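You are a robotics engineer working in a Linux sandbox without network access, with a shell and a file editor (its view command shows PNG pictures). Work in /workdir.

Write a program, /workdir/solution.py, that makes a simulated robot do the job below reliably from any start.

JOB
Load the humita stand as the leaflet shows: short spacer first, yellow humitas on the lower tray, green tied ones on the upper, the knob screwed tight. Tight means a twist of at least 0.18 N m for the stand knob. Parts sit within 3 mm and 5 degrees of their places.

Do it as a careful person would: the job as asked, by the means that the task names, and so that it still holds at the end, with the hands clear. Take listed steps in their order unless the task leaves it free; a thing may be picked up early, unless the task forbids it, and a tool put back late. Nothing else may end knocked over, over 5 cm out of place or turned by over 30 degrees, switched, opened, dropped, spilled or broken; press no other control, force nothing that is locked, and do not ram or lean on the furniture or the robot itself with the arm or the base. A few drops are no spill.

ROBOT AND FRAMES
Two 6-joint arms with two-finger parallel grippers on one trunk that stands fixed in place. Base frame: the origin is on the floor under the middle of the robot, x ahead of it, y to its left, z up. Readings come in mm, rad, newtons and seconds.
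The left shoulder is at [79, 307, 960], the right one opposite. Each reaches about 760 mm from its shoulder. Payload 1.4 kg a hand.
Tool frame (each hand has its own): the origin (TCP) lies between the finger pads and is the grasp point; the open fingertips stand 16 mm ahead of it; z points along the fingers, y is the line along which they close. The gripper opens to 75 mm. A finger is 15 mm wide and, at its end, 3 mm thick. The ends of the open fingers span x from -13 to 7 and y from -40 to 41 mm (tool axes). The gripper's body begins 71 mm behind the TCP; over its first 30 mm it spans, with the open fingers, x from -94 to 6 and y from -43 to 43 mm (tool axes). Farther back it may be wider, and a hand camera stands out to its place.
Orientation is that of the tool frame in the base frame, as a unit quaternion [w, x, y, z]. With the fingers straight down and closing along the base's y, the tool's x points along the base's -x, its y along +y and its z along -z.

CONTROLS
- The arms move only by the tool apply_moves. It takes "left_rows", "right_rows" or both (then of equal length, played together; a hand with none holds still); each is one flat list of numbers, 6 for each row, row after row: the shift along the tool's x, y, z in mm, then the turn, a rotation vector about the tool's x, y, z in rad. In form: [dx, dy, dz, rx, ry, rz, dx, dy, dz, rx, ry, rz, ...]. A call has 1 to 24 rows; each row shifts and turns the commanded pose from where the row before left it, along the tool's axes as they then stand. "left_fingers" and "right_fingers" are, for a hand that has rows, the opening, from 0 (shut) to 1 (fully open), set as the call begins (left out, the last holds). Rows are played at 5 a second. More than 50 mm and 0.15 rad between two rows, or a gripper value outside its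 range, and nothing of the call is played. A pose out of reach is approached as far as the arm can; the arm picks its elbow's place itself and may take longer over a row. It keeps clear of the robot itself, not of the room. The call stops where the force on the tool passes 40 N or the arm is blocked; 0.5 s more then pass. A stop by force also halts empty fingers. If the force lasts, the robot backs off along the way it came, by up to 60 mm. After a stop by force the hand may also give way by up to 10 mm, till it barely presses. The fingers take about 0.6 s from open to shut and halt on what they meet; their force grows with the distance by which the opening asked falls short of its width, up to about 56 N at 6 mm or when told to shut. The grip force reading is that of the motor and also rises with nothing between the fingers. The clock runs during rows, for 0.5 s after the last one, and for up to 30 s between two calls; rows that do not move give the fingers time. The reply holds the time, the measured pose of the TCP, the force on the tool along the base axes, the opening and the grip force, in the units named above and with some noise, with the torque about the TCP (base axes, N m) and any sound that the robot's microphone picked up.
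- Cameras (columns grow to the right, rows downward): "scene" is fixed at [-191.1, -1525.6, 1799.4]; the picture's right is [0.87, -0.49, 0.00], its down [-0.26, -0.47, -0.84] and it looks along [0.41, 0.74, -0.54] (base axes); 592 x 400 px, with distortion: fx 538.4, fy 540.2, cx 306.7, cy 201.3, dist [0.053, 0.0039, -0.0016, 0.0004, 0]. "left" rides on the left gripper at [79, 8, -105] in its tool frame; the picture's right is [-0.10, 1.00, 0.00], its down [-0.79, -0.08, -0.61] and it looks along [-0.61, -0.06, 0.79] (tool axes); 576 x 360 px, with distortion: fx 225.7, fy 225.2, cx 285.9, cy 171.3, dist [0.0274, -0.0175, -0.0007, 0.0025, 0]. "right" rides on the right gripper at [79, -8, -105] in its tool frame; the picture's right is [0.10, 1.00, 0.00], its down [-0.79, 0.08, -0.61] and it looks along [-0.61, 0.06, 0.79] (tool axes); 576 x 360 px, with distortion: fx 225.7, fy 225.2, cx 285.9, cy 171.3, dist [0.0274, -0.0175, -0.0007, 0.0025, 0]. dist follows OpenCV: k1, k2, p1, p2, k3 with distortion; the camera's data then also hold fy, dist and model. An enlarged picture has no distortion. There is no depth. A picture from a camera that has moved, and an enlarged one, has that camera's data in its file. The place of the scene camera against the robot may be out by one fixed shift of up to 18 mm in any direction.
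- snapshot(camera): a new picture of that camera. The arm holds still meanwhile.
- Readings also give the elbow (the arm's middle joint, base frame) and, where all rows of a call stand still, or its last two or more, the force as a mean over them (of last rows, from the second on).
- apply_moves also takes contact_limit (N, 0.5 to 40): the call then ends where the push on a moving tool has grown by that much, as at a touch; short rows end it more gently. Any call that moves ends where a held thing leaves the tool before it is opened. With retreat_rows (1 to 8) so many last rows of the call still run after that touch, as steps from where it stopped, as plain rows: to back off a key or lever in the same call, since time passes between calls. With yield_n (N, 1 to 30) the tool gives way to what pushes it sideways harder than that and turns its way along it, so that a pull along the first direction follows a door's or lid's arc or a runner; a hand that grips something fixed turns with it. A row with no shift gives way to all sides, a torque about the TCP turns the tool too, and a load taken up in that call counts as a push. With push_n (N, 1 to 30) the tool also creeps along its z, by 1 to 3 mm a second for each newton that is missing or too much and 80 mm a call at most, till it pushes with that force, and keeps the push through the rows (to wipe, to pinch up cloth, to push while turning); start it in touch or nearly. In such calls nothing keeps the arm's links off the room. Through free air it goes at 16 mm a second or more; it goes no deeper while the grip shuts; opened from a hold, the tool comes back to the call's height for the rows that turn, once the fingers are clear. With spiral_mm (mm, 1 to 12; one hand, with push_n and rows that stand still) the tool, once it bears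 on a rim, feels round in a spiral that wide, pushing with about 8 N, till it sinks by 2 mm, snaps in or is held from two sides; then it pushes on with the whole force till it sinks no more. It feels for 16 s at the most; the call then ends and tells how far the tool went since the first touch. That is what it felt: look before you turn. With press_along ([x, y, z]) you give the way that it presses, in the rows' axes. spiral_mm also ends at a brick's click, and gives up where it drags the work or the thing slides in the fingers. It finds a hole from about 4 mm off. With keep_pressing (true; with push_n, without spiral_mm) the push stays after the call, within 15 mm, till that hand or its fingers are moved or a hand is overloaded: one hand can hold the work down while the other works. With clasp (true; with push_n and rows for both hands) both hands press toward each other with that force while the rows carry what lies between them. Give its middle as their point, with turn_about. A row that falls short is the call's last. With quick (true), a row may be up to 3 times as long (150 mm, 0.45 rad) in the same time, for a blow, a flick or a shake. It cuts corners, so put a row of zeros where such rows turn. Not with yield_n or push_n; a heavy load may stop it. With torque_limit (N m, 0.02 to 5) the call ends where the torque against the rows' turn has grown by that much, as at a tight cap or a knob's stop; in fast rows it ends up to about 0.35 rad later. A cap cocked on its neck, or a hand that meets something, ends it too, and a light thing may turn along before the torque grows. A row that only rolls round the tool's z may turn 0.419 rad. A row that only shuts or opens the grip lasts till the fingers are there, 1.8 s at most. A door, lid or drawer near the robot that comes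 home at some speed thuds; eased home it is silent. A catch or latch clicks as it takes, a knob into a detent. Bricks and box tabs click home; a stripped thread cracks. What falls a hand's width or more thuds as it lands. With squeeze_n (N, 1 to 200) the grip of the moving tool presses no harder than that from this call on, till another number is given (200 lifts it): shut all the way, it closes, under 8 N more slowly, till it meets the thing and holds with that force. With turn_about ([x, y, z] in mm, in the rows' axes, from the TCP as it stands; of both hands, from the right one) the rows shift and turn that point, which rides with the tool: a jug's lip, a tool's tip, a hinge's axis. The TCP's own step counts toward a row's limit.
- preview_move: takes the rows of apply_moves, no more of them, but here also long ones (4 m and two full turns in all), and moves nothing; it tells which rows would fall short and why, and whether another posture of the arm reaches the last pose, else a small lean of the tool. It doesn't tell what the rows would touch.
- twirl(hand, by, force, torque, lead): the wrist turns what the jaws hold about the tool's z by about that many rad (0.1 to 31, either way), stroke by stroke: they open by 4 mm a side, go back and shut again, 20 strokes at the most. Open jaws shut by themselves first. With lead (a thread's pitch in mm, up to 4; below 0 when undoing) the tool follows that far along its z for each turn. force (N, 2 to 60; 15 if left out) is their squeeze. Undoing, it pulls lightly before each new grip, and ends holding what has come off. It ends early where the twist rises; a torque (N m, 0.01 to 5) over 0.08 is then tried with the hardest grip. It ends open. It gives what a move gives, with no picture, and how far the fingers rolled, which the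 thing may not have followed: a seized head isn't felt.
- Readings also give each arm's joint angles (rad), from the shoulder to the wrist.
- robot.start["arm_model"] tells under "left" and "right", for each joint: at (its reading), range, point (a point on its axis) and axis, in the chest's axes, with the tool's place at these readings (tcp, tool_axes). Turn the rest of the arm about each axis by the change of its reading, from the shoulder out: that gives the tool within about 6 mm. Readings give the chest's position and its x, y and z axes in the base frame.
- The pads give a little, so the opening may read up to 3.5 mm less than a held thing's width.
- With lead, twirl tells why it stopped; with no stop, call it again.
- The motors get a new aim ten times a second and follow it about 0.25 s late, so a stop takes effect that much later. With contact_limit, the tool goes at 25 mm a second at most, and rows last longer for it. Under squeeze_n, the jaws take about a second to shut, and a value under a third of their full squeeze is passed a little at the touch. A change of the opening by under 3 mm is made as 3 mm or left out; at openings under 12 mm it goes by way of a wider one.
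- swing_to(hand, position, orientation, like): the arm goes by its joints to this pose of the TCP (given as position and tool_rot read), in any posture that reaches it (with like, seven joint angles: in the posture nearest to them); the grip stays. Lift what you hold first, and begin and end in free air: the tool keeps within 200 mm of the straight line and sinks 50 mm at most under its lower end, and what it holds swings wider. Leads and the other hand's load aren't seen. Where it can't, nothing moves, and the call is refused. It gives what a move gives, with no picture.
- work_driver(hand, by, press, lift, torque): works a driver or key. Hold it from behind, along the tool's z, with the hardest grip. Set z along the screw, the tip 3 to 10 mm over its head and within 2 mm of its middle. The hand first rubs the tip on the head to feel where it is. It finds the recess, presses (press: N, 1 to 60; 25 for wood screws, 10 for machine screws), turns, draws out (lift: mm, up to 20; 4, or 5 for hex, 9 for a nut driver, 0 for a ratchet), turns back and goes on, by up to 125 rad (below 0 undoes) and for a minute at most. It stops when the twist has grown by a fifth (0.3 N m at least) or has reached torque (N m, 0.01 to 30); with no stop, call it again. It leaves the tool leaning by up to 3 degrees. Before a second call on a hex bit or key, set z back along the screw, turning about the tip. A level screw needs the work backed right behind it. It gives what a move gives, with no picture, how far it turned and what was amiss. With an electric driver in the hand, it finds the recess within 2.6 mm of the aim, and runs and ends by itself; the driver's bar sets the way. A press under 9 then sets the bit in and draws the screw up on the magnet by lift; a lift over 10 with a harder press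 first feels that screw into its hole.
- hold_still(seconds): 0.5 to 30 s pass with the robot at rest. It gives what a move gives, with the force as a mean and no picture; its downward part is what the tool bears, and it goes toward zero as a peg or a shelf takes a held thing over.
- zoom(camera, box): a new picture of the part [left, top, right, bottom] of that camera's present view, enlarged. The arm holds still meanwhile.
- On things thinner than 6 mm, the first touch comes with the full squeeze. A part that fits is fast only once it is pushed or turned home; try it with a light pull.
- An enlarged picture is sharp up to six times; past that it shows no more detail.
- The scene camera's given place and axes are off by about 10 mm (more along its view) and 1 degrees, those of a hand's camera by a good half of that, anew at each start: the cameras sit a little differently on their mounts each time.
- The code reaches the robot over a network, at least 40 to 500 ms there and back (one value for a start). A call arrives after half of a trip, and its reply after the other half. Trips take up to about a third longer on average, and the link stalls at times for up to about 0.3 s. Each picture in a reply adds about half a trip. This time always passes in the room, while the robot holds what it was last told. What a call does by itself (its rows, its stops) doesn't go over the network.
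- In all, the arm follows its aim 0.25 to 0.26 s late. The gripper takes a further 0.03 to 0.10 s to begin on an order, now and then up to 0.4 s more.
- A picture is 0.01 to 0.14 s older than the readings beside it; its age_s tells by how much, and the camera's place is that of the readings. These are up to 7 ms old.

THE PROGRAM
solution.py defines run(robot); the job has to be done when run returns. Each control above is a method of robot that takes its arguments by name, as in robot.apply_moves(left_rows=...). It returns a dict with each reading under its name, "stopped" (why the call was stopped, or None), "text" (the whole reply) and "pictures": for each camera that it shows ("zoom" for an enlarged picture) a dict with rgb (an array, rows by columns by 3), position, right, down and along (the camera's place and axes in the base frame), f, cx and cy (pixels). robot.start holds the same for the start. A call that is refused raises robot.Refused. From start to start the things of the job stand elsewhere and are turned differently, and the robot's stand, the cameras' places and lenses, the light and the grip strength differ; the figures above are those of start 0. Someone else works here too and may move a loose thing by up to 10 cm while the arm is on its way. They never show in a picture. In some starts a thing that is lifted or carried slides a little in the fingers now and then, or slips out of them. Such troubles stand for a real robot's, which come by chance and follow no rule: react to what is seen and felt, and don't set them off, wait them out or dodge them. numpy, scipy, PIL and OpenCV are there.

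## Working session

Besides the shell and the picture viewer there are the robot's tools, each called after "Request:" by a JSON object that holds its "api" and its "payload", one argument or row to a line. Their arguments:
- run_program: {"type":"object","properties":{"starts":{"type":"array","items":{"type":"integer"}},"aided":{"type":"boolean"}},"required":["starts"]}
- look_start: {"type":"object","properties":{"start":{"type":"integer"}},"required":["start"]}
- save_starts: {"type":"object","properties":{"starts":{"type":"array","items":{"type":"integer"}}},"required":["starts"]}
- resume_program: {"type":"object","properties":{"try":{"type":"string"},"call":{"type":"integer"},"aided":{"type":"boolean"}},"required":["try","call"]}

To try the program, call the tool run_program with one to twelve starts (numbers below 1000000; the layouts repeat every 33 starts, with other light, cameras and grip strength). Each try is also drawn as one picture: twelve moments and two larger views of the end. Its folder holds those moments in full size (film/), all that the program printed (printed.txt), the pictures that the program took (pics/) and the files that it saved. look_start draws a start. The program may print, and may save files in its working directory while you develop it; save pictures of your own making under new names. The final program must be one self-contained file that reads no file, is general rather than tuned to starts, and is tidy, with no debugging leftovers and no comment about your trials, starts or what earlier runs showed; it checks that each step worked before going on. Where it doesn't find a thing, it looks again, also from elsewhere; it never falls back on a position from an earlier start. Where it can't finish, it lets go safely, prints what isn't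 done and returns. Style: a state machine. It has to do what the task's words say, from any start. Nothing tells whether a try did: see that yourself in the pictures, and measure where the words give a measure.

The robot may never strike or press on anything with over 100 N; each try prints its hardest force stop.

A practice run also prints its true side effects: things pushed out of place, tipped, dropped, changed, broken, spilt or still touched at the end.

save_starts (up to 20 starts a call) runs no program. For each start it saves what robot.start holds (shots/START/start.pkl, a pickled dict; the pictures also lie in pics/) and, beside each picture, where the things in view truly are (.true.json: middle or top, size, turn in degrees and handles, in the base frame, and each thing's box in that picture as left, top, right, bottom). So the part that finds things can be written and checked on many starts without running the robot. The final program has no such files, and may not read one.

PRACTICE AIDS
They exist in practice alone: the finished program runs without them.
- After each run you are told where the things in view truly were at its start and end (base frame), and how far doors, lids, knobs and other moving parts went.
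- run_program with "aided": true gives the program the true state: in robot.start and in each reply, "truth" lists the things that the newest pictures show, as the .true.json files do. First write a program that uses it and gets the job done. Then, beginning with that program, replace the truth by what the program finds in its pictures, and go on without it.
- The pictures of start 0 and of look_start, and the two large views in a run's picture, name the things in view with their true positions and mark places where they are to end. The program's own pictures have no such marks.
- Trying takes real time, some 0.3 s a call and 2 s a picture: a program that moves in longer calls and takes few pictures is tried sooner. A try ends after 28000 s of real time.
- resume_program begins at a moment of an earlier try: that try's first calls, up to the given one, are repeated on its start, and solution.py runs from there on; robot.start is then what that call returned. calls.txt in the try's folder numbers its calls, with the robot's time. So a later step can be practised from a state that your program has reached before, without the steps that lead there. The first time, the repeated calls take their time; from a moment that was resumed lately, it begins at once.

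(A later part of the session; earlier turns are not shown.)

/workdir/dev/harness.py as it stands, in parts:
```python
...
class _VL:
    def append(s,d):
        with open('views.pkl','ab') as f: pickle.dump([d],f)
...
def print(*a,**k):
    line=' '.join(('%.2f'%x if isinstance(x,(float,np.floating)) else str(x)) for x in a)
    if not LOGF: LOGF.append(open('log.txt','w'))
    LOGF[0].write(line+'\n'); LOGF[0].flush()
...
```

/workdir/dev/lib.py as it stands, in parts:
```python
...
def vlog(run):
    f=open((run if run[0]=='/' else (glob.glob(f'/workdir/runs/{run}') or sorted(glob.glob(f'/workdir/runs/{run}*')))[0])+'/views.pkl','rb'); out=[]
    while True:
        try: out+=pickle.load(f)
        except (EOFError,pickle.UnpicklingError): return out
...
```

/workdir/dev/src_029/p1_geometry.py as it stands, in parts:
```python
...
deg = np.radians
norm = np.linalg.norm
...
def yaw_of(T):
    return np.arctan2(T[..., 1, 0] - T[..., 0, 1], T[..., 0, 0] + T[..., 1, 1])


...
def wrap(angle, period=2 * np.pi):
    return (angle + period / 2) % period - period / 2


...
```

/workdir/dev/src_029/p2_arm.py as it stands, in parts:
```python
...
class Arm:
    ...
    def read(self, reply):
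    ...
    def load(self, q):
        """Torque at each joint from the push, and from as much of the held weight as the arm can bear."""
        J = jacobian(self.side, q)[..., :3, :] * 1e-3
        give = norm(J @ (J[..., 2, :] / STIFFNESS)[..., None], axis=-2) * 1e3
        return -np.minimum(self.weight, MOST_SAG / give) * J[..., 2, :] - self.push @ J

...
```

```bash
cd /workdir; for s in 4 19 20 21 23 25 26 27 28 29 30 31; do f=runs/029_start$s/log.txt; echo "--- $s: $(grep -c '^==' $f) transfers; $(tail -1 $f)"; grep -E 'Trouble|EXC|Not done' $f | cut -c1-100 | uniq -c; done; cat dev/cl.sh; cat dev/a30.py
```

```text
--- 4: 19 transfers; #### end call 1152 t=1710 real 2916 done False troubles 15
     15 Trouble: no way to move the knob
      1 Not done: knob, tightening the knob
--- 19: 26 transfers; #### end call 1085 t=1696 real 3442 done True troubles 3
      1 Trouble: the hand does not get to the tray
      1 Trouble: the yellow humita is not in the hand
      1 Trouble: cannot find: long spacer
--- 20: 19 transfers; #### end call 787 t=1364 real 3083 done True troubles 0
--- 21: 21 transfers; #### end call 896 t=1455 real 3025 done True troubles 3
      1 Trouble: the yellow humita is not where it was
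      2 Trouble: no free way for the left arm
--- 23: 17 transfers; #### end call 719 t=1225 real 2685 done True troubles 0
--- 25: 21 transfers; #### end call 800 t=1373 real 2931 done True troubles 1
      1 Trouble: the yellow humita is not in the hand
--- 26: 22 transfers; #### end call 818 t=1391 real 3081 done True troubles 0
--- 27: 18 transfers; #### end call 773 t=1276 real 2732 done True troubles 1
      1 Trouble: the green humita is not in the hand
--- 28: 21 transfers; #### end call 869 t=1723 real 3727 done True troubles 1
      1 Trouble: the knob is not where it was
--- 29: 19 transfers; #### end call 775 t=1426 real 3046 done True troubles 1
      1 Trouble: the hand does not get to the green humita
--- 30: 21 transfers; #### end call 833 t=1400 real 3329 done True troubles 0
--- 31: 19 transfers; #### end call 796 t=1347 real 2736 done True troubles 3
      1 Trouble: the yellow humita is not in the hand
      1 Trouble: the left arm was stopped: stopped in row 8 (left hand): the held thing left the tool; the c
      1 Trouble: the yellow humita is not in the hand
#!/bin/bash
# condensed log
grep -E "^==|Trouble|EXC|POCKET|#### end|#### .*(recover|tighten|review)|things|knob gap|Not done" runs/$1/log.txt | sed -e 's/  */ /g' -e 's/ humita//' -e 's/#### call/#/' -e 's/real.*cpu [0-9]*//' -e 's/\.[0-9]\([] ]\)/\1/g' | cut -c1-${2:-120}
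exec(open('/workdir/dev/lib.py').read())
import re
def nums(s): return [float(x) for x in re.findall(r'-?\d+\.?\d*(?:e-?\d+)?',s)]
def tru(truth,xy,z):
    tr=[t for t in truth if t['name']=='steamer tray' and abs(t['centre'][2]-15-z)<8]
    hs=[t for t in truth if 'humita' in t['name'] and 'board' not in t['name'] and abs(t['centre'][2]-15-z)<16]
    if not tr or not hs: return None
    F=upright(*tr[0]['centre'][:2],0,deg(tr[0]['yaw']))
    h=min(hs,key=lambda h:norm(np.array(h['centre'][:2])-F[:2,3]-xy))
    H=upright(*h['centre'][:2],0,deg(h['yaw']))
    P=F@POCKETS; P=P[norm(P[:,:2,3]-H[:2,3],axis=1).argmin()]; X=inv(P)@H
    return np.r_[X[:2,3],np.degrees(wrap(yaw_of(X),np.pi)),h['centre'][2]-tr[0]['centre'][2],h.get('tilt') or 0,tr[0].get('tilt') or 0]
rows=[]
for run in sorted(glob.glob('/workdir/runs/'+sys.argv[1]+'*')):
    V={d['n']:d for d in vlog(run.split('/')[-1])}
    cur=None
    for line in open(run+'/log.txt'):
        if line.startswith('=='):
            cur=dict(head=line.strip(),inh=[],tray=[]); m=re.search(r'from \[(.*?)\] to \[(.*?)\] yaw (-?\d+)',line); cur['from']=nums(m[1]); cur['to']=nums(m[2]); cur['yaw']=float(m[3]); cur['tilt']=float(re.search(r'tilt (-?\d+)',line)[1]); cur['side']='L' if ' left ' in line else 'R'
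        elif cur is None: continue
        elif line.startswith('  inhand'): cur['inh'].append(line.strip())
        elif line.startswith('  release'): cur['rel']=nums(line)
        elif line.startswith('  tray'): cur['tray'].append(nums(line))
        elif line.startswith('  meas'): cur['n']=int(line.split()[1])
        elif line.startswith('  POCKET') and 'rel' in cur and 'done' not in cur:
            cur['done']=1; p=nums(line); d=V[cur['n']]
            tray=max((t for t in d['things'] if t[0]=='tray' and t[2]),key=lambda t:t[1][2,3])[1]
            t=tru(d['truth'],np.array(cur['to'][:2])-tray[:2,3],tray[2,3]) if d['truth'] else None
            a=heading(np.array(cur['to'][:2])-tray[:2,3]); flip=np.cos(deg(cur['yaw'])-a-np.pi/2)<0
            if t is not None and flip: t[:2]*=-1
            print(run[-7:].strip('_tsar'),cur['n'],cur['head'][3],cur['side'],'%2.0f'%cur['tilt'],'re' if cur['from'][2]>760 else '  ','F' if flip else ' ','rel',np.array(cur['rel']).round(1),'meas',np.array(p).round(1),'true',t if t is None else t.round(1))
```

```bash
cd /workdir; ls runs/029_start4 | head -30 | paste -sd' '; python dev/a30.py 029_start[23] 2>&1 | sed -e 's/  */ /g' | awk '{ $0=$0 } 1' | sed -e 's/rel \[[^]]*\]//' | cut -c1-110 | head -130
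```

```text
calls.txt ck_0000.pkl ck_0077.pkl ck_0102.pkl ck_0113.pkl ck_0122.pkl ck_0133.pkl ck_0144.pkl ck_0156.pkl ck_0166.pkl ck_0178.pkl ck_0190.pkl ck_0208.pkl ck_0224.pkl ck_0238.pkl ck_0252.pkl ck_0262.pkl ck_0275.pkl ck_0291.pkl ck_0321.pkl ck_0332.pkl ck_0346.pkl ck_0356.pkl ck_0369.pkl ck_0380.pkl ck_0403.pkl ck_0419.pkl ck_0438.pkl ck_0452.pkl ck_0467.pkl
20 264 y L 40 F  meas [ 1.4 -0.1 0.4 0.5] true [-0.8 0.9 0. 0. 1. 1. ]
20 298 y L 30  meas [-0.8 -2.5 -0.6 0.9] true [-0.7 -2.6 0. 0. 1. 1. ]
20 323 y R 35 re  meas [-0.1 -0.5 0.2 0.2] true [-0.4 -1.7 0. 0. 1. 1. ]
20 349 y L 20 F  meas [-1.1 1. -1.3 0.5] true [ 0.7 -1.5 -1. 1. 0. 0. ]
20 375 y L 10  meas [-1.2 -0.8 0.3 0.5] true [-0.9 0.5 0. 0. 0. 0. ]
20 399 y L 10 re  meas [ 0.4 -0.3 0.7 0.2] true [0.3 1.3 1. 0. 0. 0. ]
20 497 g L 45 F  meas [ 1. -0.2 0.7 0.4] true [-1.3 0.8 2. -1. 2. 2. ]
20 525 g R 35  meas [-2.2 -0.4 0.5 0.7] true [-3.2 -0.9 0. -3. 3. 3. ]
20 555 g R 35 re  meas [ 1.4 1.1 -0.2 0.6] true [ 0.3 0.2 0. -3. 3. 3. ]
20 580 g L 50  meas [-0.8 0. -0.2 0.3] true [-0. -0.8 0. 0. 0. 0. ]
20 606 g R 45  meas [-0.2 -1.1 1.2 0.4] true [ 0.9 -1.1 2. 0. 0. 0. ]
21 238 y L 40 F  meas [ 2.5 2. -1. 1. ] true [-1.7 -2.1 -1. 0. 1. 1. ]
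21 263 y L 45 re F  meas [1.4 0. 0. 0.5] true [-1.5 -0.1 1. -1. 2. 2. ]
21 289 y R 15  meas [0.4 0.6 0.4 0.4] true [ 0.6 1.2 1. -3. 3. 3. ]
21 311 y L 10  meas [ 1.3 -1.3 -0.2 0.6] true [ 1.4 -0.9 0. 1. 0. 0. ]
21 379 y R 10  meas [ 0.3 -0.6 0.3 0.2] true [ 1.4 -0.9 1. 0. 0. 0. ]
21 405 y L 10 re  meas [-1.1 -0.9 -0.6 0.5] true [-1.6 -0.7 0. 0. 0. 0. ]
21 602 g L 45  meas [-1.2 0.5 0.6 0.4] true [-0.1 1.3 0. -1. 2. 2. ]
21 627 g R 20  meas [ 0.7 0.4 -0.2 0.3] true [1.8 0.2 0. 0. 1. 1. ]
21 654 g R 20 re  meas [ 1.5 -0.1 -0.4 0.5] true [ 2.8 0.1 1. -2. 3. 3. ]
21 681 g R 40  meas [-0.3 -1.5 -0.9 0.5] true [-1.6 -1.6 0. 0. 0. 0. ]
21 707 g R 15  meas [-1. 0.7 0.3 0.4] true [-1.5 0.3 0. 0. 0. 0. ]
23 237 y L 45 F  meas [ 1. -0.2 -0.3 0.4] true [-0.3 0.5 0. -1. 1. 1. ]
23 265 y L 40  meas [-0.9 -0.7 -1.1 0.4] true [-0.6 -0.2 0. -1. 2. 2. ]
23 294 y L 10 F  meas [ 0.7 -0.9 -0.4 0.4] true [-0.3 0.5 1. 0. 0. 0. ]
23 323 y L 10  meas [-1.8 -0.4 -0.9 0.6] true [-0.6 -0.2 0. 0. 0. 0. ]
23 348 y L 10 re  meas [-0.9 -0.6 0.3 0.4] true [-0.3 0.7 1. 0. 0. 0. ]
23 434 g L 50 F  meas [-0.6 -0.1 -0.5 0.2] true [ 1.6 -0.1 0. -1. 2. 2. ]
23 461 g R 40  meas [-0.7 0.1 0. 0.2] true [-0.6 -0.2 0. -2. 3. 3. ]
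23 500 g R 40 re  meas [ 1.7 0.6 -0.3 0.6] true [ 2.8 0.9 0. -3. 3. 3. ]
23 528 g R 50 F  meas [-0.7 0.8 -0.4 0.4] true [ 1.3 -1. 0. 0. 0. 0. ]
23 553 g R 50 F  meas [-1.4 0.1 -0.4 0.5] true [0.6 0.2 0. 0. 0. 0. ]
25 347 y R 20 F  meas [-1. 0.2 0.9 0.3] true [ 0.8 0. 1. -1. 1. 1. ]
25 370 y L 10 F  meas [ 1.3 -0.4 0.2 0.5] true [-1.4 0.6 1. -1. 2. 2. ]
25 393 y L 35  meas [ 0.6 0.5 -0.3 0.3] true [1. 1.3 0. 1. 0. 0. ]
25 421 y L 10 F  meas [-0.3 0.6 -0.2 0.2] true [ 1. -1. 0. 0. 0. 0.]
25 446 y R 10 re F  meas [ 0.6 -0.6 0.6 0.3] true [-0.4 0.8 1. 0. 0. 0. ]
25 536 g R 30 F  meas [ 0.9 -1.6 0.6 0.8] true [-1.5 1.6 0. -2. 2. 2. ]
25 559 g R 25 F  meas [-0.3 -0.5 -0.6 0.2] true [ 0.8 0. 1. -3. 3. 3. ]
25 588 g L 15 re F  meas [-1. 2.1 0.2 0.8] true [ 0.2 -2.1 0. -3. 3. 3. ]
25 611 g R 10 F  meas [ 0.1 -0.2 0.2 0.1] true [0.8 0. 0. 0. 0. 0. ]
25 640 g R 10  meas [-0.9 -0.3 -0.8 0.3] true [ 0.4 -0.8 0. 0. 0. 0. ]
26 303 y R 45 F  meas [-1.9 0.3 0. 0.6] true [ 1.6 0.2 0. -1. 2. 2. ]
26 330 y R 40 F  meas [ 1.6 -0.2 -0.4 0.5] true [-0.6 0.2 0. -2. 3. 3. ]
26 358 y R 30  meas [-1.1 -1.7 0.7 0.7] true [-0.7 -2. 0. 0. 0. 0. ]
26 407 y R 25 F  meas [ 0.8 -1.1 0.5 0.5] true [-0.6 0.2 0. 0. 0. 0. ]
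26 436 y R 10 re F  meas [ 0.7 -0.4 0.9 0.3] true [-0.2 -0.7 0. 0. 0. 0. ]
26 533 g R 50 F  meas [-2.8 -0.4 0.4 1. ] true [ 2.6 -0.6 0. 0. 1. 1. ]
26 561 g L 55 re F  meas [-1.1 -1.1 -0.4 0.6] true [1.2 1.6 0. 0. 1. 1. ]
26 587 g R 50 F  meas [1.1 0.5 2.1 0.4] true [-2.3 -0.3 1. 0. 1. 1. ]
26 622 g R 50 re F  meas [-1.2 -0.3 1.2 0.4] true [0.8 0.7 0. 0. 1. 1. ]
26 644 g R 20 F  meas [-0.2 0.1 0.4 0.1] true [-0.1 0.2 0. 0. 0. 0. ]
26 668 g R 15 F  meas [ 0.4 0.3 -0.6 0.2] true [-1. -0.3 0. 0. 0. 0. ]
27 243 y R 35  meas [-0.9 -0.5 -0.3 0.3] true [-1.4 -0.9 0. -2. 2. 2. ]
27 271 y L 15 F  meas [ 0.5 -1. 0.2 0.4] true [-0.2 0.7 0. -1. 2. 2. ]
27 306 y R 5  meas [-0.8 0.1 0.7 0.3] true [-0.5 0.2 1. 1. 0. 0. ]
27 332 y L 10  meas [-1.5 -0.4 0.2 0.5] true [-0.3 -1.8 0. 0. 0. 0. ]
27 360 y R 10 re  meas [ 0.1 -0.7 0.8 0.2] true [ 1.6 -0.7 1. 0. 0. 0. ]
27 439 g R 45 F  meas [-1.6 0.6 0.3 0.6] true [ 1.5 -0.1 0. -1. 2. 2. ]
27 512 g R 35  meas [-1. -0.9 -0.1 0.4] true [-0.5 0.2 1. -3. 3. 3. ]
27 552 g L 20 re  meas [-2.7 0. -0.3 0.8] true [-2.5 -0. -1. -3. 3. 3. ]
27 575 g R 10  meas [1.4 0.6 0.6 0.5] true [0.5 0.3 0. 1. 0. 0. ]
27 600 g R 5 F  meas [-1.1 0.2 0.3 0.4] true [ 0.5 -0.2 0. 0. 0. 0. ]
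28 325 y R 40  meas [-0.8 -0. -0.4 0.3] true [-0.8 0.2 0. -1. 1. 1. ]
28 350 y L 35 F  meas [ 0.6 -0.5 -1. 0.3] true [-0.4 0.4 0. -1. 2. 2. ]
28 384 y L 45  meas [-3.7 -0.4 -3.8 1.1] true [-5.1 4. -3. 5. 5. 0. ]
28 412 y R 10 re  meas [-1.3 2.3 1.1 0.7] true [-3.1 1. 1. 1. 0. 0. ]
28 443 y L 40  meas [-0. 1.2 0.7 0.4] true [-1.2 1.7 0. 0. 0. 0. ]
28 471 y R 10 re  meas [ 0.9 -0.6 0.4 0.6] true [ 0.8 -0.8 1. 0. 0. 0. ]
28 557 g R 45  meas [0.4 0.6 0.3 0.2] true [ 0.1 1.1 0. -1. 1. 1. ]
28 584 g R 40 F  meas [-0. -0.8 -0.2 0.3] true [ 0.5 0.2 0. -1. 2. 2. ]
28 613 g L 40 re F  meas [-0.1 0.3 0.2 0.1] true [ 0.5 0.2 0. -1. 2. 2. ]
28 640 g R 10  meas [ 0.9 -0.2 0.9 0.3] true [-0.5 -0.2 0. 0. 0. 0. ]
28 666 g R 35 F  meas [-2. 0.1 0.3 0.7] true [1.4 0.5 0. 0. 0. 0. ]
29 260 y L 15  meas [ 0.6 0.5 -0.7 0.5] true [ 0.6 0.5 0. -1. 2. 2. ]
29 285 y L 15 F  meas [ 1. 1. -0.1 0.4] true [-0.9 -0.7 0. -1. 2. 2. ]
29 306 y L 10  meas [ 0.9 -1.5 -0. 0.6] true [ 1.6 -0.5 0. 1. 0. 0. ]
29 335 y L 5  meas [-2.3 0.4 0.3 0.7] true [-1.2 0.3 0. 0. 0. 0. ]
29 362 y L 10 re  meas [-2.2 0.1 -0.3 0.7] true [-1.2 0.3 0. 0. 0. 0. ]
29 442 g L 30  meas [ 1.4 0.1 -0.6 0.5] true [ 1.9 0.5 0. -2. 2. 2. ]
29 466 g R 25 F  meas [ 0.4 -0.4 -0.8 0.2] true [-0.4 1.2 0. -3. 3. 3. ]
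29 496 g R 30 re F  meas [-0.2 0.3 0.5 0.1] true [-0.7 0.2 1. -3. 3. 3. ]
29 528 g L 45  meas [-2.1 -0.9 -0.1 0.8] true [-0.5 -0.9 0. 0. 0. 0. ]
29 603 g L 0 F  meas [-1.3 -0. -0.2 0.4] true [1.8 0. 0. 0. 0. 0. ]
30 323 y R 35  meas [-2.1 1.4 2.2 0.8] true [-2.7 -0.5 1. -1. 1. 1. ]
30 352 y L 35 F  meas [ 0.6 1.1 -0.3 0.4] true [-1. -0.8 0. -1. 2. 2. ]
30 389 y R 50  meas [-1.4 0.6 -3.4 0.7] true [-0.9 0.7 -3. 1. 0. 0. ]
30 423 y L 40 F  meas [-1.7 0.6 -0.5 0.6] true [ 0.9 -0.7 0. 0. 0. 0. ]
30 448 y R 10 re F  meas [ 0.4 -0.5 0.6 0.2] true [-0.6 0.2 1. 0. 0. 0. ]
30 522 g R 45  meas [-0.9 -0.2 1.4 0.3] true [ 0.4 -0.4 0. -2. 2. 2. ]
30 545 g R 40 F  meas [ 0.4 0.1 -1. 0.2] true [ 0.8 -0.2 0. -3. 3. 3. ]
30 574 g L 40 re F  meas [ 1. 0.9 -0.6 0.4] true [-0.1 -0.5 -1. -3. 3. 3. ]
30 601 g R 10  meas [ 0.8 -0.3 0.3 0.3] true [ 0.8 -0.8 0. 1. 0. 0. ]
30 636 g R 10 F  meas [ 0.1 -1.4 2. 0.5] true [-0.6 1.8 2. 0. 0. 0. ]
31 323 y L 35 F  meas [-1.2 1.1 -1.5 0.6] true [-0.2 -0.8 0. -1. 1. 1. ]
31 354 y L 30  meas [-0.4 -0.6 -1.2 0.2] true [-0.1 -0.1 0. -1. 2. 2. ]
31 376 y L 10 F  meas [ 0.4 -1.1 0.4 0.4] true [-0.9 0.4 1. 1. 0. 0. ]
31 401 y L 10 F  meas [-2.1 0.3 0.6 0.6] true [ 2. -0.5 1. 0. 0. 0. ]
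31 429 y L 10 re F  meas [-1.2 -0.6 -0.2 0.4] true [ 2. -0.5 0. 0. 0. 0. ]
31 508 g L 40  meas [ 0.5 0.2 -0.2 0.2] true [ 1.2 0.5 0. -1. 2. 2. ]
31 537 g R 35  meas [0.1 1.2 0.9 0.4] true [ 0.6 1.8 1. -3. 3. 3. ]
31 568 g R 40 re  meas [0.8 0.9 0.4 0.4] true [ 0.2 1.4 0. -3. 3. 3. ]
31 593 g L 45 F  meas [-1.2 0.4 -0.2 0.4] true [ 1. -0.8 0. 0. 0. 0. ]
31 620 g R 45 F  meas [-0.3 0.9 0.2 0.3] true [-0.2 -1.4 0. 0. 0. 0. ]
```

```bash
cd /workdir; ls runs/029_start20 | grep -v '^ck_'; ls runs/029_start20/film | head -30 | paste -sd' '; ls runs/029_start20/pics | tail -4; tail -3 runs/029_start20/calls.txt | cut -c1-200; tail -5 runs/029_start20/printed.txt; tail -42 runs/029_start20/log.txt | cut -c1-170
```

```text
calls.txt
end_0787.pkl
film
film.png
log.txt
pics
printed.txt
solution.py
views.pkl
00_0s.png 01_47s.png 02_92s.png 03_142s.png 04_233s.png 05_327s.png 06_454s.png 07_623s.png 08_854s.png 09_1002s.png 10_1173s.png 11_1364s.png
841_zoom.json
841_zoom.png
842_zoom.json
842_zoom.png
785 1360.3 s zoom
786 1360.7 s zoom
787 1364.2 s apply_moves
   [703 apply_moves] {'stopped': 'stopped in row 4 (left hand): the torque grew by the amount asked; the commanded pose is now the measured one'}
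  roll 703 144 [ 0.3 -1.2 -0.1] Mz -0.07 w 34.60 stopped in row 4 (left hand): the torque grew by the amount asked; the commanded pose is now the measured one
  roll 707 123 [ 0.6 -0.2 -0.3] Mz 0.09 w 34.70 
   [712 apply_moves] {'stopped': 'stopped in row 4 (left hand): the torque grew by the amount asked; the commanded pose is now the measured one'}
  roll 712 144 [-0.4 -1.4 -0.7] Mz -0.01 w 35.00 stopped in row 4 (left hand): the torque grew by the amount asked; the commanded pose is now the measured one
  roll 716 126 [ 0.5  0.5 -0.6] Mz 0.10 w 35.00 
   [721 apply_moves] {'stopped': 'stopped in row 7 (left hand): the torque grew by the amount asked; the commanded pose is now the measured one'}
  roll 721 144 [-0.6 -1.6 -0.3] Mz -0.15 w 34.90 stopped in row 7 (left hand): the torque grew by the amount asked; the commanded pose is now the measured one
  roll 724 101 [ 0.5  0.9 -0.3] Mz 0.07 w 34.90 
   [729 apply_moves] {'stopped': 'stopped in row 4 (left hand): the torque grew by the amount asked; the commanded pose is now the measured one'}
  roll 729 144 [-0.4 -1.5  0.7] Mz -0.12 w 34.70 stopped in row 4 (left hand): the torque grew by the amount asked; the commanded pose is now the measured one
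  roll 731 12 [0.  0.1 1.4] Mz 0.17 w 34.70 
  seated 4.45 of 5.63 now +0 free 0.09 0.17 False
  seated 4.45 of 5.63 now +4 free 0.09 0.13 False
  roll 735 117 [0.7 0.4 0.7] Mz 0.10 w 34.70 
   [740 apply_moves] {'stopped': 'stopped in row 4 (left hand): the torque grew by the amount asked; the commanded pose is now the measured one'}
  roll 740 144 [-0.4 -1.  -0.2] Mz -0.12 w 34.90 stopped in row 4 (left hand): the torque grew by the amount asked; the commanded pose is now the measured one
  roll 744 122 [ 0.5  0.4 -0.4] Mz 0.12 w 34.90 
  roll 749 26 [ 1.   0.3 -0.2] Mz 0.07 w 35.00 
  roll 756 12 [ 0.5 -0.6 -0.5] Mz 0.16 w 35.00 
  roll 766 12 [ 0.7  0.2 -0.3] Mz 0.16 w 34.40 
  roll 767 12 [ 0.3 -0.1 -0.4] Mz 0.36 w 34.40 
  seated 5.73 of 5.63 now +0 free 0.10 0.36 False
  roll 768 4 [ 0.3 -0.2 -0.5] Mz 0.38 w 34.40 
  seated 5.73 of 5.63 now +4 free 0.10 0.38 True
  tray 773 [ 0.1 -0.2 -0.2] [-0.1 -0.1 -0.2] 64 z 101.6 tilt 0.0
  knob gap -0.44 (np.float64(0.8695652173913043), np.float64(0.6571428571428571)) stefo 529,87,813 107  | stetr 529,87,791 -166  | stetr 529,87,857 -73  | stakn 529,87,88
#### call 774 t=1349 real 3061 cpu 66 review
  tray 776 [-0.3 -0.3  0.2] [-0.  0. -0.] 88 z 101.8 tilt 0.0
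  meas 777 [ 1.1  0.7 -0.1] [1.6 0.2 0.6] 0.99
  POCKET [ 0.9 -0.4] 1.82 share 0.36
  tray 779 [-0.1  0.  -0.2] [-0.  0. -0.] 92 z 101.6 tilt 0.1
  meas 780 [-0.  -0.3 -0.1] [-0.4 -0.4 -0. ] 0.99
  POCKET [-0.9 -0.2] -0.29 share 0.30
  tray 782 [0.4 0.3 0.6] [ 0. -0. -0.] 51 z 102.2 tilt 0.0
  meas 783 [-0.1 -0.7  0. ] [ 1.6  1.3 -0.1] 0.98
  POCKET [1.2 0.4] -0.28 share 0.44
  tray 785 [-0.4 -0.1 -0.7] [ 0.  0. -0.] 52 z 101.5 tilt 0.0
  meas 786 [ 0.6  0.2 -0.1] [-0.4 -0.1  0.1] 0.97
  POCKET [ 0.5 -0.3] 0.76 share 0.19
#### call 786 t=1360 real 3080 cpu 66 finish
#### end call 787 t=1364 real 3083 done True troubles 0
```

View /workdir/runs/029_start20/film.png

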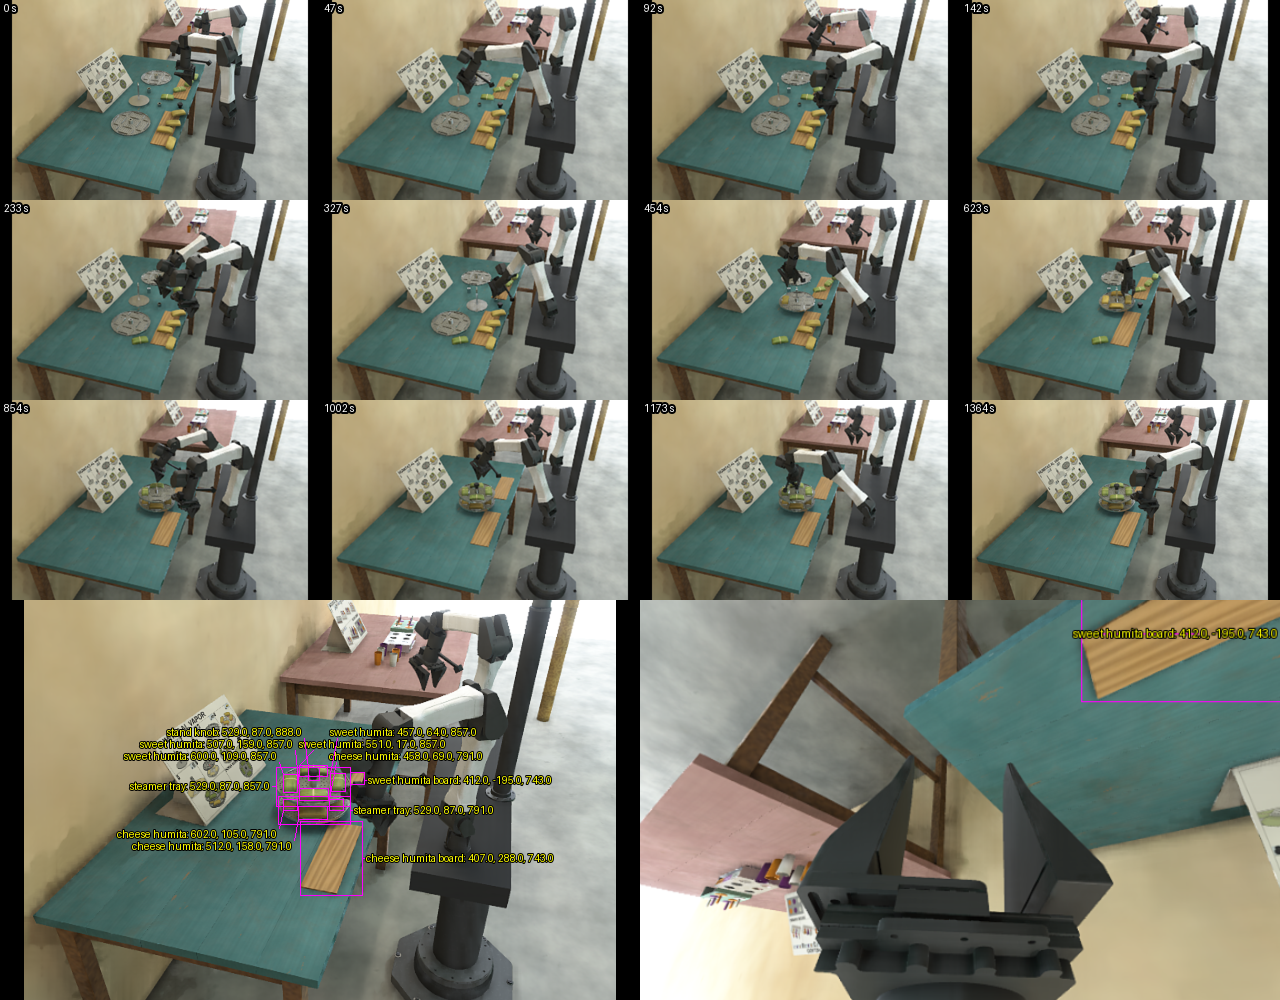

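```bash
cd /workdir; cat > dev/a50.py <<'E'
exec(open('/workdir/dev/lib.py').read())
for run in sorted(glob.glob('/workdir/runs/'+sys.argv[1]+'*')):
    foot=None; out={791:[],857:[]}; est=[]
    for d in vlog(run.split('/')[-1]):
        tr=d['truth'] or []
        for t in tr:
            if t['name']=='steamer stand foot': foot=t
        f=[t for t in d['things'] if t[0]=='foot' and t[2]]
        if f and foot and 'locate_rod' not in d['who'] and d['held'] and d['held'][0]=='tray':
            e=round(float(np.degrees(wrap(yaw_of(f[0][1])-deg(foot['yaw']),np.pi/2))),1)
            if e not in est: est.append(e)
        for t in tr:
            if t['name']=='steamer tray' and foot and norm(np.array(t['centre'][:2])-foot['centre'][:2])<5:
                for z in out:
                    if abs(t['centre'][2]-z)<3:
                        v=int(round((t['yaw']-foot['yaw']+45)%90-45))
                        if not out[z] or out[z][-1][1]!=v: out[z].append((d['n'],v))
    print(run[-7:],'est',est,*['|'+' '.join('%d:%d'%x for x in o) for o in out.values()])
E
python dev/a50.py 029; python dev/a50.py 028
```

```text
start19 est [-0.9, -0.4] |322:0 529:1 570:0 665:-1 |757:0 904:-1 949:0 1068:-1
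start20 est [-0.0, -0.2] |237:-3 |465:0 492:-1 517:0
start21 est [0.0, -0.7] |211:0 |462:0 597:-1 680:0
start23 est [-0.3, -0.2] |213:0 |404:0
start25 est [0.3, -0.2] |269:0 |501:0 528:1 532:0
start26 est [0.0, -0.7] |274:0 |498:-3 544:-4 612:-3
start27 est [-0.4, -0.6] |205:0 270:1 301:0 |415:0
start28 est [-0.3] |297:0 320:1 374:0 380:-1 396:0 |528:0 849:-1
start29 est [0.1, -0.5] |231:1 284:0 |418:0 488:1 491:0 546:-2
start30 est [-0.2, -0.5] |299:0 376:1 381:4 434:3 |500:0 600:-1 627:-2 631:-3 650:-2
start31 est [-0.8, -1.0] |209:-1 |484:-1 551:0
_start4 est [-0.2, -0.3] |252:0 308:1 368:0 |499:0
_start0 est [0.0, 0.5] |279:0 327:1 355:0 |432:1 547:0
start11 est [-0.2] |221:-1 255:0 |
start14 est [0.4] |244:0 271:1 297:0 562:-1 578:-2 596:0 |
start15 est [0.0, 0.7, 0.6] |281:0 352:-1 363:0 378:-1 400:0 |
start16 est [-0.9, 0.3] |250:0 |405:0
start17 est [-0.4, -0.3] |200:0 511:-1 |369:0 394:1 496:0
start18 est [0.8, 0.7] |223:1 |490:1 605:0 730:1 824:0 961:1 971:0
_start2 est [-0.6, -0.5] |207:-1 228:0 |556:0
_start5 est [-0.0, 0.2] |329:0 346:-1 370:0 415:-1 |476:2 512:1 622:0
_start6 est [0.2] |242:1 263:0 |
_start8 est [-0.4, -0.3] |337:-1 393:0 403:-1 451:0 |719:-1 770:-2 845:-3
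_start9 est [-0.6] |443:0 511:1 554:0 618:1 |724:0
```

```bash
cd /workdir; dev/cl.sh 029_start4 250 | head -32; cat start0/pics/000_scene.json | head -c 600; ls start0 start0/pics; python -c "
import json;d=json.load(open('/workdir/shots/0/pics/'+[f for f in __import__('os').listdir('/workdir/shots/0/pics') if 'true' in f][0]));print(d.keys());print(d['things'][:3])"
```

```text
 things bo(466,176) bo(455,-296) tr(680,263) tr(676,-353) fo(643,-63) ye(485,-24) ye(425,147) ye(425,311) ye(423,235) gr(454,-421) gr(456,-257) gr(451,-335) gr(430,-157) kn(772,85) lo(535,-88) sh(692,74) missing [] spot None
== aside green right tilt 15 cost 0 from [ 430 -156 744] to [ 545. -480. 740.] yaw -30
== aside yellow right tilt 15 cost 1 from [484 -23 741] to [ 470. -540. 740.] yaw -30
== aside long spacer right tilt 25 cost 0 from [534 -87 739] to [440. 75. 746.] yaw 15
== foot right tilt 45 cost 0 from [643 -62 740] to [538. -64. 740.] yaw -14
== short spacer left tilt 50 cost 0 from [692. 73 739] to [535 -63 754. ] yaw -13
== tray left tilt 45 cost 0 from [679 263 740] to [535 -63 776. ] yaw -13
== yellow right tilt 50 cost 0 from [ 468 -539 740. ] to [607 -79 779] yaw 77
 POCKET [ 1 -0] -1.45 share 0.54
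== yellow left tilt 30 cost 0 from [423. 234 745] to [552 10. 779] yaw -13
 POCKET [-3 0] -0.19 share 1.04
== yellow left tilt 30 cost 1 from [554. 8 777] to [550 9 780. ] yaw -12
 POCKET [0 0] -1.19 share 0.24
== yellow right tilt 30 cost 0 from [425 146 744] to [ 519 -136 779] yaw -12
 POCKET [-1 -0] 0.78 share 0.63
== yellow left tilt 30 cost 0 from [425. 311 745] to [463 -46 778] yaw -103
 POCKET [-0 -1] 0.43 share 0.39
== yellow right tilt 10 cost 0 from [461 -46. 779. ] to [462 -46 779] yaw -103
 POCKET [-0 -0] -0.16 share 0.06
== long spacer right tilt 30 cost 0 from [439 75. 746] to [534 -63 806. ] yaw 2
== tray right tilt 40 cost 0 from [ 676 -353 740] to [535 -62 842. ] yaw -13
== green right tilt 50 cost 1 from [ 456 -257. 745] to [607 -80 845. ] yaw -103
 POCKET [ 1 -1] -0.46 share 0.71
== green right tilt 45 cost 0 from [ 544 -479 740] to [551 9 845] yaw -13
 POCKET [-0 -0] -0.76 share 0.31
== green left tilt 35 cost 1 from [552 9 841] to [551 8 845] yaw -13
 POCKET [-1 1] 0.57 share 0.83
== green right tilt 15 cost 0 from [ 454 -420 745] to [ 517 -136 846] yaw 167
 POCKET [0 1. ] 0.45 share 0.43
== green right tilt 15 cost 0 from [ 450 -334 745] to [461 -45 845. ] yaw 77
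 POCKET [-1 0] -1.08 share 0.64
Trouble: no way to move the knob
{"position": [-191.1, -1525.6, 1799.4], "right": [0.8734, -0.487, 0.0], "down": [-0.2621, -0.4701, -0.8428], "along": [0.4104, 0.7361, -0.5383], "f": 538.4, "cx": 306.7, "cy": 201.3, "fy": 540.2, "dist": [0.053, 0.0039, -0.0016, 0.0004, 0], "model": "radial", "age_s": 0.109}start0:
pics

start0/pics:
000_left.json
000_left.png
000_right.json
000_right.png
000_scene.json
000_scene.png
dict_keys(['time_s', 'things'])
[{'name': 'steamer stand foot', 'centre': [722.0, -109.0, 813.0], 'size': [140.0, 140.0, 146.0], 'yaw': 55.0, 'tilt': 0, 'foot_top_z': [740.0, 886.0], 'box': [320, 163, 359, 208]}, {'name': 'short spacer', 'centre': [568.0, -55.0, 751.0], 'size': [25.0, 24.0, 22.0], 'yaw': 159.0, 'tilt': 0, 'foot_top_z': [740.0, 762.0], 'box': [292, 196, 298, 204]}, {'name': 'steamer tray', 'centre': [693.0, 148.0, 755.0], 'size': [238.0, 238.0, 30.0], 'yaw': -177.0, 'tilt': 0, 'foot_top_z': [740.0, 770.0], 'box': [272, 154, 329, 185]}]
```

```bash
cd /workdir; c() { grep -B$2 -A$3 -E 'Trouble' runs/029_start$1/log.txt | sed -e 's/  */ /g' -e 's/ humita//' | cut -c1-${4:-230}; }; echo 19; c 19 8 4; echo; echo 21; c 21 5 3
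```

```text
19
 edges 235 [-1.9 0.3 -0. ] [0. 0. 0.] 0.32
#### call 235 t=395 real 726 cpu 54 choose
 edges 241 [-0.9 -1.1 0.6] [ 0. -0. -0.4] 0.55
== tray left tilt 45 cost 0.0 from [693.1 174.7 740.4] to [ 438.8 -151.9 776. ] yaw -23
 meas 243 [ 0.5 0.5 -0. ] [-0.1 0.5 4.5] 189
 anchor moved 245 [ 4.3 -0.6 2.7] dt 0.80
 meas 246 [-0.3 -0. 0. ] [ 0. 0. -0.] 140
 unsettled 253 [-2.7 0.6 -4.4] [ 0.8 1.2 -0.1] q [-0.18, 1.21, 0.96, 0.23, -0.0, 0.05] lag [ 6.1 24.8 -10.3 12.9 -9.7 6. ]
Trouble: the hand does not get to the tray
#### call 253 t=425 real 770 cpu 55 recover
#### call 255 t=428 real 774 cpu 55 survey
 meas 282 [0.6 0.9 0.4] [ 0.2 -0.4 0. ] 1.00
 edges 286 [ 0.8 0.4 -0.5] [-0. -0. 0.6] 0.45
--
#### call 355 t=576 real 1065 cpu 62 choose
== yellow right tilt 5 cost 0.9 from [ 510.7 -181.2 777.1] to [ 508.1 -179.8 779.6] yaw 67
 tray 357 [0.3 0.2 0.1] [ 0. -0.1 0.1] 76 z 36.4 tilt 1.7
 meas 358 [0.4 0.6 0.1] [ 3.1 -0.3 -0.2] 1.00
 tray 361 [-0.4 0.4 0.1] [-0. -0.1 0.1] 136 z 36.5 tilt 1.6
 gripped 363 43.30 6.80 [ 1.7 -0.1 3.2] [-0.2 -0.2 -0. ]
 [364 apply_moves] {'stopped': 'stopped in row 7 (right hand): the held thing left the tool; the commanded pose is now the measured one'}
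 send stop 364 stopped in row 7 (right hand): the held thing left q [0.29, 0.95, 1.0, 1.16, -0.13, -0.91] c [[0.3, 0.92, 0.99, 1.15, -0.12, -0.91]]
Trouble: the yellow is not in the hand
#### call 364 t=592 real 1093 cpu 62 recover
#### call 367 t=595 real 1098 cpu 62 survey
 tray 395 [-0.2 -0. -0.1] [-0. 0.3 0.1] 160 z 36.4 tilt 1.8
 tray 397 [ 0.5 -0.3 -0. ] [-0.1 -0. -0. ] 162 z 36.4 tilt 1.8
 tray 399 [0. 0.4 0.1] [ 0.1 -0. 0. ] 164 z 36.5 tilt 1.8
 tray 401 [ 0.3 -0.1 -0.6] [ 0. -0. -0.] 156 z 35.9 tilt 1.8
 things bo(465,-408) bo(468,104) fo*(440,-151) sh*(439,-152) tr*(440,-151) ye(512,-180) tr(659,-440) ye(502,340) ye(461,219) ye(572,32) gr(434,-451) gr(442,-348) gr(462,-593) gr(557,-658) kn(651,-52) missing ['long spacer'] spot [
 tray 435 [-0.9 0.2 0.3] [-0. 0.1 0.1] 160 z 36.2 tilt 1.9
 tray 437 [-0.1 -0.2 -0. ] [ 0. -0. 0.] 162 z 36.2 tilt 1.9
 tray 439 [0.7 0.2 0.2] [ 0. -0.1 -0. ] 167 z 36.4 tilt 1.8
 tray 441 [ 0.2 -0. -0.3] [ 0. -0. -0.] 159 z 36.1 tilt 1.8
 things bo(465,-408) bo(468,104) fo*(440,-151) sh*(439,-151) tr*(440,-151) ye(512,-179) tr(659,-440) ye(572,31) ye(502,340) ye(461,220) gr(433,-452) gr(442,-348) gr(462,-592) gr(557,-659) kn(646,-55) missing ['long spacer'] spot [
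Trouble: cannot find: long spacer
#### call 441 t=695 real 1253 cpu 74 recover
#### call 443 t=703 real 1264 cpu 74 survey
 tray 471 [-0.8 -0.2 0.3] [-0.1 0.1 0. ] 159 z 36.4 tilt 1.8
 tray 473 [0.2 0.1 0.2] [-0. -0. 0.] 160 z 36.6 tilt 1.8

21
== yellow right tilt 10 cost 0.1 from [ 518.1 -194.8 739.7] to [416.6 20.3 780. ] yaw -85
 meas 314 [-0.2 0.8 0.3] [-0.1 0.1 -0. ] 1.00
 meas 317 NONE 0.00
 meas 319 NONE 0.00
 meas 321 NONE 0.00
Trouble: the yellow is not where it was
#### call 321 t=496 real 824 cpu 39 recover
#### call 323 t=499 real 828 cpu 39 survey
 tray 350 [-0.1 0.8 -0.9] [0.2 0.1 0.1] 115 z 35.8 tilt 0.2
--
 meas 466 [-2. -1.2 0.5] [0.1 0.1 0.3] 1.00
 anchor moved 468 [ 0.1 -0.4 1.1] dt 0.70
 meas 469 [3.7 2.6 0.3] [ 0. 0.2 -0.3] 1.00
 gripped 471 43.30 6.30 [0.1 0. 2.7] [ 0. 0.1 -0. ]
 inhand 473 [-0.7 0.1 0.5] [-0. 1.8 0.2] [98. 70.] w 43.30 tilt []
Trouble: no free way for the left arm
#### call 473 t=726 real 1261 cpu 48 recover
#### call 480 t=736 real 1279 cpu 48 survey
 tray 508 [-0.1 0. -0.2] [-0. -0. 0.] 187 z 101.9 tilt 0.1
--
== green left tilt 45 cost 1.7 from [ 334.6 -211.4 745.8] to [564.6 32. 845.3] yaw 94
 meas 518 [-0.7 -0.6 0.3] [ 0.1 -0. -0.1] 1.00
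 meas 521 [2.1 1.7 0.3] [-0. 0.3 -0.2] 1.00
 gripped 526 43.30 7.90 [-1.5 0.4 2.4] [ 1.3 -0.3 0. ]
 inhand 528 [-1.2 0. 0.3] [ 0.1 1.3 -0.1] [100. 68.6] w 43.30 tilt []
Trouble: no free way for the left arm
#### call 528 t=801 real 1377 cpu 51 recover
#### call 537 t=812 real 1396 cpu 51 survey
 tray 565 [ 0.2 0.4 -0.1] [-0.1 -0.1 0. ] 183 z 101.8 tilt 0.0
```

```bash
cd /workdir; c() { grep -B$2 -A$3 -E 'Trouble' runs/029_start$1/log.txt | sed -e 's/  */ /g' -e 's/ humita//' | grep -v '^ things\|^ tray' | cut -c1-${4:-200}; }; for s in 25 27 28 29 31; do echo "--- $s"; c $s 8 0; done; grep things runs/029_start19/log.txt | sed 's/.*kn(/kn(/' | cut -c1-100; dev/cl.sh 029_start19 90 | grep -v POCKET | sed -n 1,14p; dev/cl.sh 029_start21 90 | grep -v 'POCKET\|things' | tail -16
```

```text
--- 25
#### call 269 t=473 real 852 cpu 64 choose
== yellow right tilt 20 cost 0.2 from [390.4 92.5 745.5] to [522.4 -83.5 778.8] yaw -101
 meas 272 [-1.9 0.6 0.6] [ 0.1 -0.2 0.4] 1.00
 meas 275 [ 2.3 -1.4 0.1] [0. 0.2 0.1] 1.00
 gripped 277 43.00 8.60 [-0.9 -0. 5.8] [-0.1 0.3 0. ]
 inhand 279 [ 0.6 -0.6 -0.2] [ 0.1 1.5 -0.2] [100. 64.3] w 43.00 tilt []
 [280 apply_moves] {'stopped': 'stopped in row 5 (right hand): the held thing left the tool; the commanded pose is now the measured one'}
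 send stop 280 stopped in row 5 (right hand): the held thing left q [0.88, 0.9, 0.82, 1.28, 0.26, 1.06] c [[0.41, 1.07, 0.82, 1.12, -0.31, -0.95]]
Trouble: the yellow is not in the hand
--- 27
#### call 439 t=676 real 1261 cpu 42 choose
== green right tilt 35 cost 0.3 from [ 482.3 -277.3 739.7] to [487.8 43. 846.3] yaw 175
 meas 441 [-1.2 1. 0.4] [ 0.1 -0.2 0.2] 0.99
 meas 444 [ 2.2 -0.2 0. ] [-0. 0.2 -0.1] 1.00
 gripped 446 43.30 6.80 [ 0.8 0.1 -0.8] [ 0.2 -0.2 0. ]
 inhand 448 [-0.1 -0.4 -1. ] [ 0.2 0.7 -0.2] [100. 71.4] w 43.30 tilt [2]
 [449 apply_moves] {'stopped': 'stopped in row 7 (right hand): the held thing left the tool; the commanded pose is now the measured one'}
 send stop 449 stopped in row 7 (right hand): the held thing left q [0.18, 0.3, 1.71, 0.56, 0.32, 0.55] c [[0.74, 0.86, 0.85, 0.93, 0.38, 0.73]]
Trouble: the green is not in the hand
--- 28
 gripped 112 43.60 6.30 [-1.1 -0. -0.8] [-0.1 0. 0. ]
 inhand 114 [ 0.5 -0. 0.5] [ 0. -1.3 -0.1] [100. 65.7] w 43.60 tilt []
 inhand 117 [-0.3 -0. 0.3] [ 0.1 0.1 -0.1] [100. 64.3] w 43.60 tilt [2]
 meas 129 [1.3 0.5 0.2] [ 0.1 -0.1 0.2] 0.99
#### call 129 t=252 real 469 cpu 51 choose
== aside knob left tilt 25 cost 0.1 from [397. -56.6 739.6] to [350. -60. 740.] yaw 0
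 meas 132 NONE 0.04
 meas 134 NONE 0.04
Trouble: the knob is not where it was
--- 29
 meas 528 [ 0. -0.5 0.2] [-2.1 0.9 0.5] 0.99
 POCKET [-2.1 -0.9] -0.14 share 0.75
#### call 528 t=893 real 1597 cpu 56 choose
== green right tilt 30 cost 0.6 from [377.5 -57.9 745.9] to [397.2 67.8 844.5] yaw 105
 meas 531 [-0.2 -0.2 0.3] [-0. -0.2 -0.4] 1.00
 meas 534 [-1.9 -0.2 -0.1] [ 0.1 -0.2 -0. ] 1.00
 unsettled 541 [-5.3 -4.9 -1.1] [-0.7 1.2 0.6] q [0.5, 0.81, 1.57, 0.9, -0.59, -1.84] lag [ 15.8 35.8 -14.6 -51.4 18.9 1.4]
Trouble: the hand does not get to the green
--- 31
#### call 209 t=361 real 601 cpu 34 choose
== yellow left tilt 35 cost 0.3 from [360.9 357.1 745.5] to [591.3 116.2 779.7] yaw -72
 meas 211 [1.5 0.9 0.6] [ 0.1 0.1 -0.2] 1.00
 meas 214 [-1.4 0.1 -0.1] [0. 0. 0.5] 1.00
 gripped 216 43.20 4.50 [-0.5 -0. -0.9] [-0.1 0.2 0. ]
 [217 apply_moves] {'stopped': 'stopped in row 7 (left hand): the held thing left the tool; the commanded pose is now the measured one'}
 send stop 217 stopped in row 7 (left hand): the held thing left q [0.27, 0.09, 2.63, -0.22, 0.17, 0.29] c [[0.27, 0.08, 2.62, -0.2, 0.17, 0.3]]
Trouble: the yellow is not in the hand
--
#### call 254 t=420 real 691 cpu 39 choose
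== yellow left tilt 30 cost 0.3 from [360.6 278.9 745.7] to [591. 116.2 779.5] yaw -72
 meas 256 [1.1 0.4 0.5] [ 0.1 0. -0. ] 1.00
 meas 259 [-1.2 0.3 -0.1] [-0.1 0.1 -0.1] 0.99
 gripped 261 43.00 6.70 [-0.5 -0. 0.1] [-0.1 0.2 0. ]
 [262 apply_moves] {'stopped': 'stopped in row 8 (left hand): the held thing left the tool; the commanded pose is now the measured one'}
 send stop 262 stopped in row 8 (left hand): the held thing left q [-0.08, 0.1, 2.58, -0.11, -0.08, -0.08] c [[-0.08, 0.08, 2.57, -0.09, -0.09, -0.08]]
Trouble: the left arm was stopped: stopped in row 8 (left hand): the held thing left the tool; the commanded pose is now the measured one
#### call 262 t=438 real 715 cpu 39 recover
Trouble: the yellow is not in the hand
kn(651,-53) lo(455,-155) sh(452,-208) missing [] spot None
kn(651,-52) lo(484,13) missing [] spot [ 440.  -151.3]
kn(651,-52) missing ['long spacer'] spot [ 439.3 -151.2]
kn(646,-55) missing ['long spacer'] spot [ 439.3 -151.2]
kn(651,-52) lo(484,13) missing [] spot [ 439.3 -151.2]
 things bo(465,-408) bo(468,104) tr(659,-440) tr(693,175) fo(739,-201) ye(420,106) ye(501,
== aside short spacer right tilt 45 cost 0 from [ 452. -207 739] to [ 545. -300. 740.] yaw
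== aside long spacer right tilt 25 cost 0 from [ 455 -155 739] to [485. 15. 746.] yaw 15
== aside yellow right tilt 40 cost 1 from [ 536 -137 739] to [575. 30. 740.] yaw 0
== aside green right tilt 40 cost 1 from [ 583 -233 740] to [ 560. -660. 740.] yaw -30
== foot right tilt 60 cost 0 from [ 738 -201 740] to [ 442. -152. 740.] yaw -23
== short spacer right tilt 40 cost 0 from [ 547 -298 740] to [ 440. -151 754. ] yaw -8
== tray left tilt 45 cost 0 from [693 174 740] to [ 438 -151 776. ] yaw -23
Trouble: the hand does not get to the tray
# 253 t=425  recover
 things bo(465,-408) bo(468,104) fo*(441,-151) sh*(440,-152) tr(659,-440) tr(693,175) ye(4
== tray left tilt 45 cost 0 from [693 174 740] to [ 438 -152 776. ] yaw -23
== yellow right tilt 25 cost 0 from [420 106. 745] to [ 507 -179 779] yaw 67
== yellow right tilt 5 cost 0 from [ 510 -181 777] to [ 508 -179 779] yaw 67
# 473 t=726  recover
== green left tilt 45 cost 1 from [ 334 -211 745] to [564 32. 845] yaw 94
Trouble: no free way for the left arm
# 528 t=801  recover
== green left tilt 45 cost 1 from [ 332 -211 745] to [565 32 845] yaw 94
== green right tilt 20 cost 0 from [ 324 -334 745] to [495 -47 846] yaw 4
== green right tilt 20 cost 0 from [496 -47 845] to [495 -47 846. ] yaw 4
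== green right tilt 40 cost 0 from [ 305 -581 740] to [484 102 846] yaw -176
== green right tilt 15 cost 0 from [ 367 -440 745] to [416 21 845] yaw -85
== knob right tilt 30 cost 0 from [ 616 -183 739] to [490 27 872. ] yaw 19
 knob gap 6.84 (np.float64(0.8942307692307693), np.float64(0.7428571428571429)) stefo 500,
# 736 t=1092  tighten
 knob gap 7.03 (np.float64(0.8888888888888888), np.float64(0.7071428571428572)) stefo 500,
 knob gap -0.52 (np.float64(0.8617021276595744), np.float64(0.6714285714285714)) stefo 500
# 880 t=1438  review
#### end call 896 t=1455 real 3025 done True troubles 3
```

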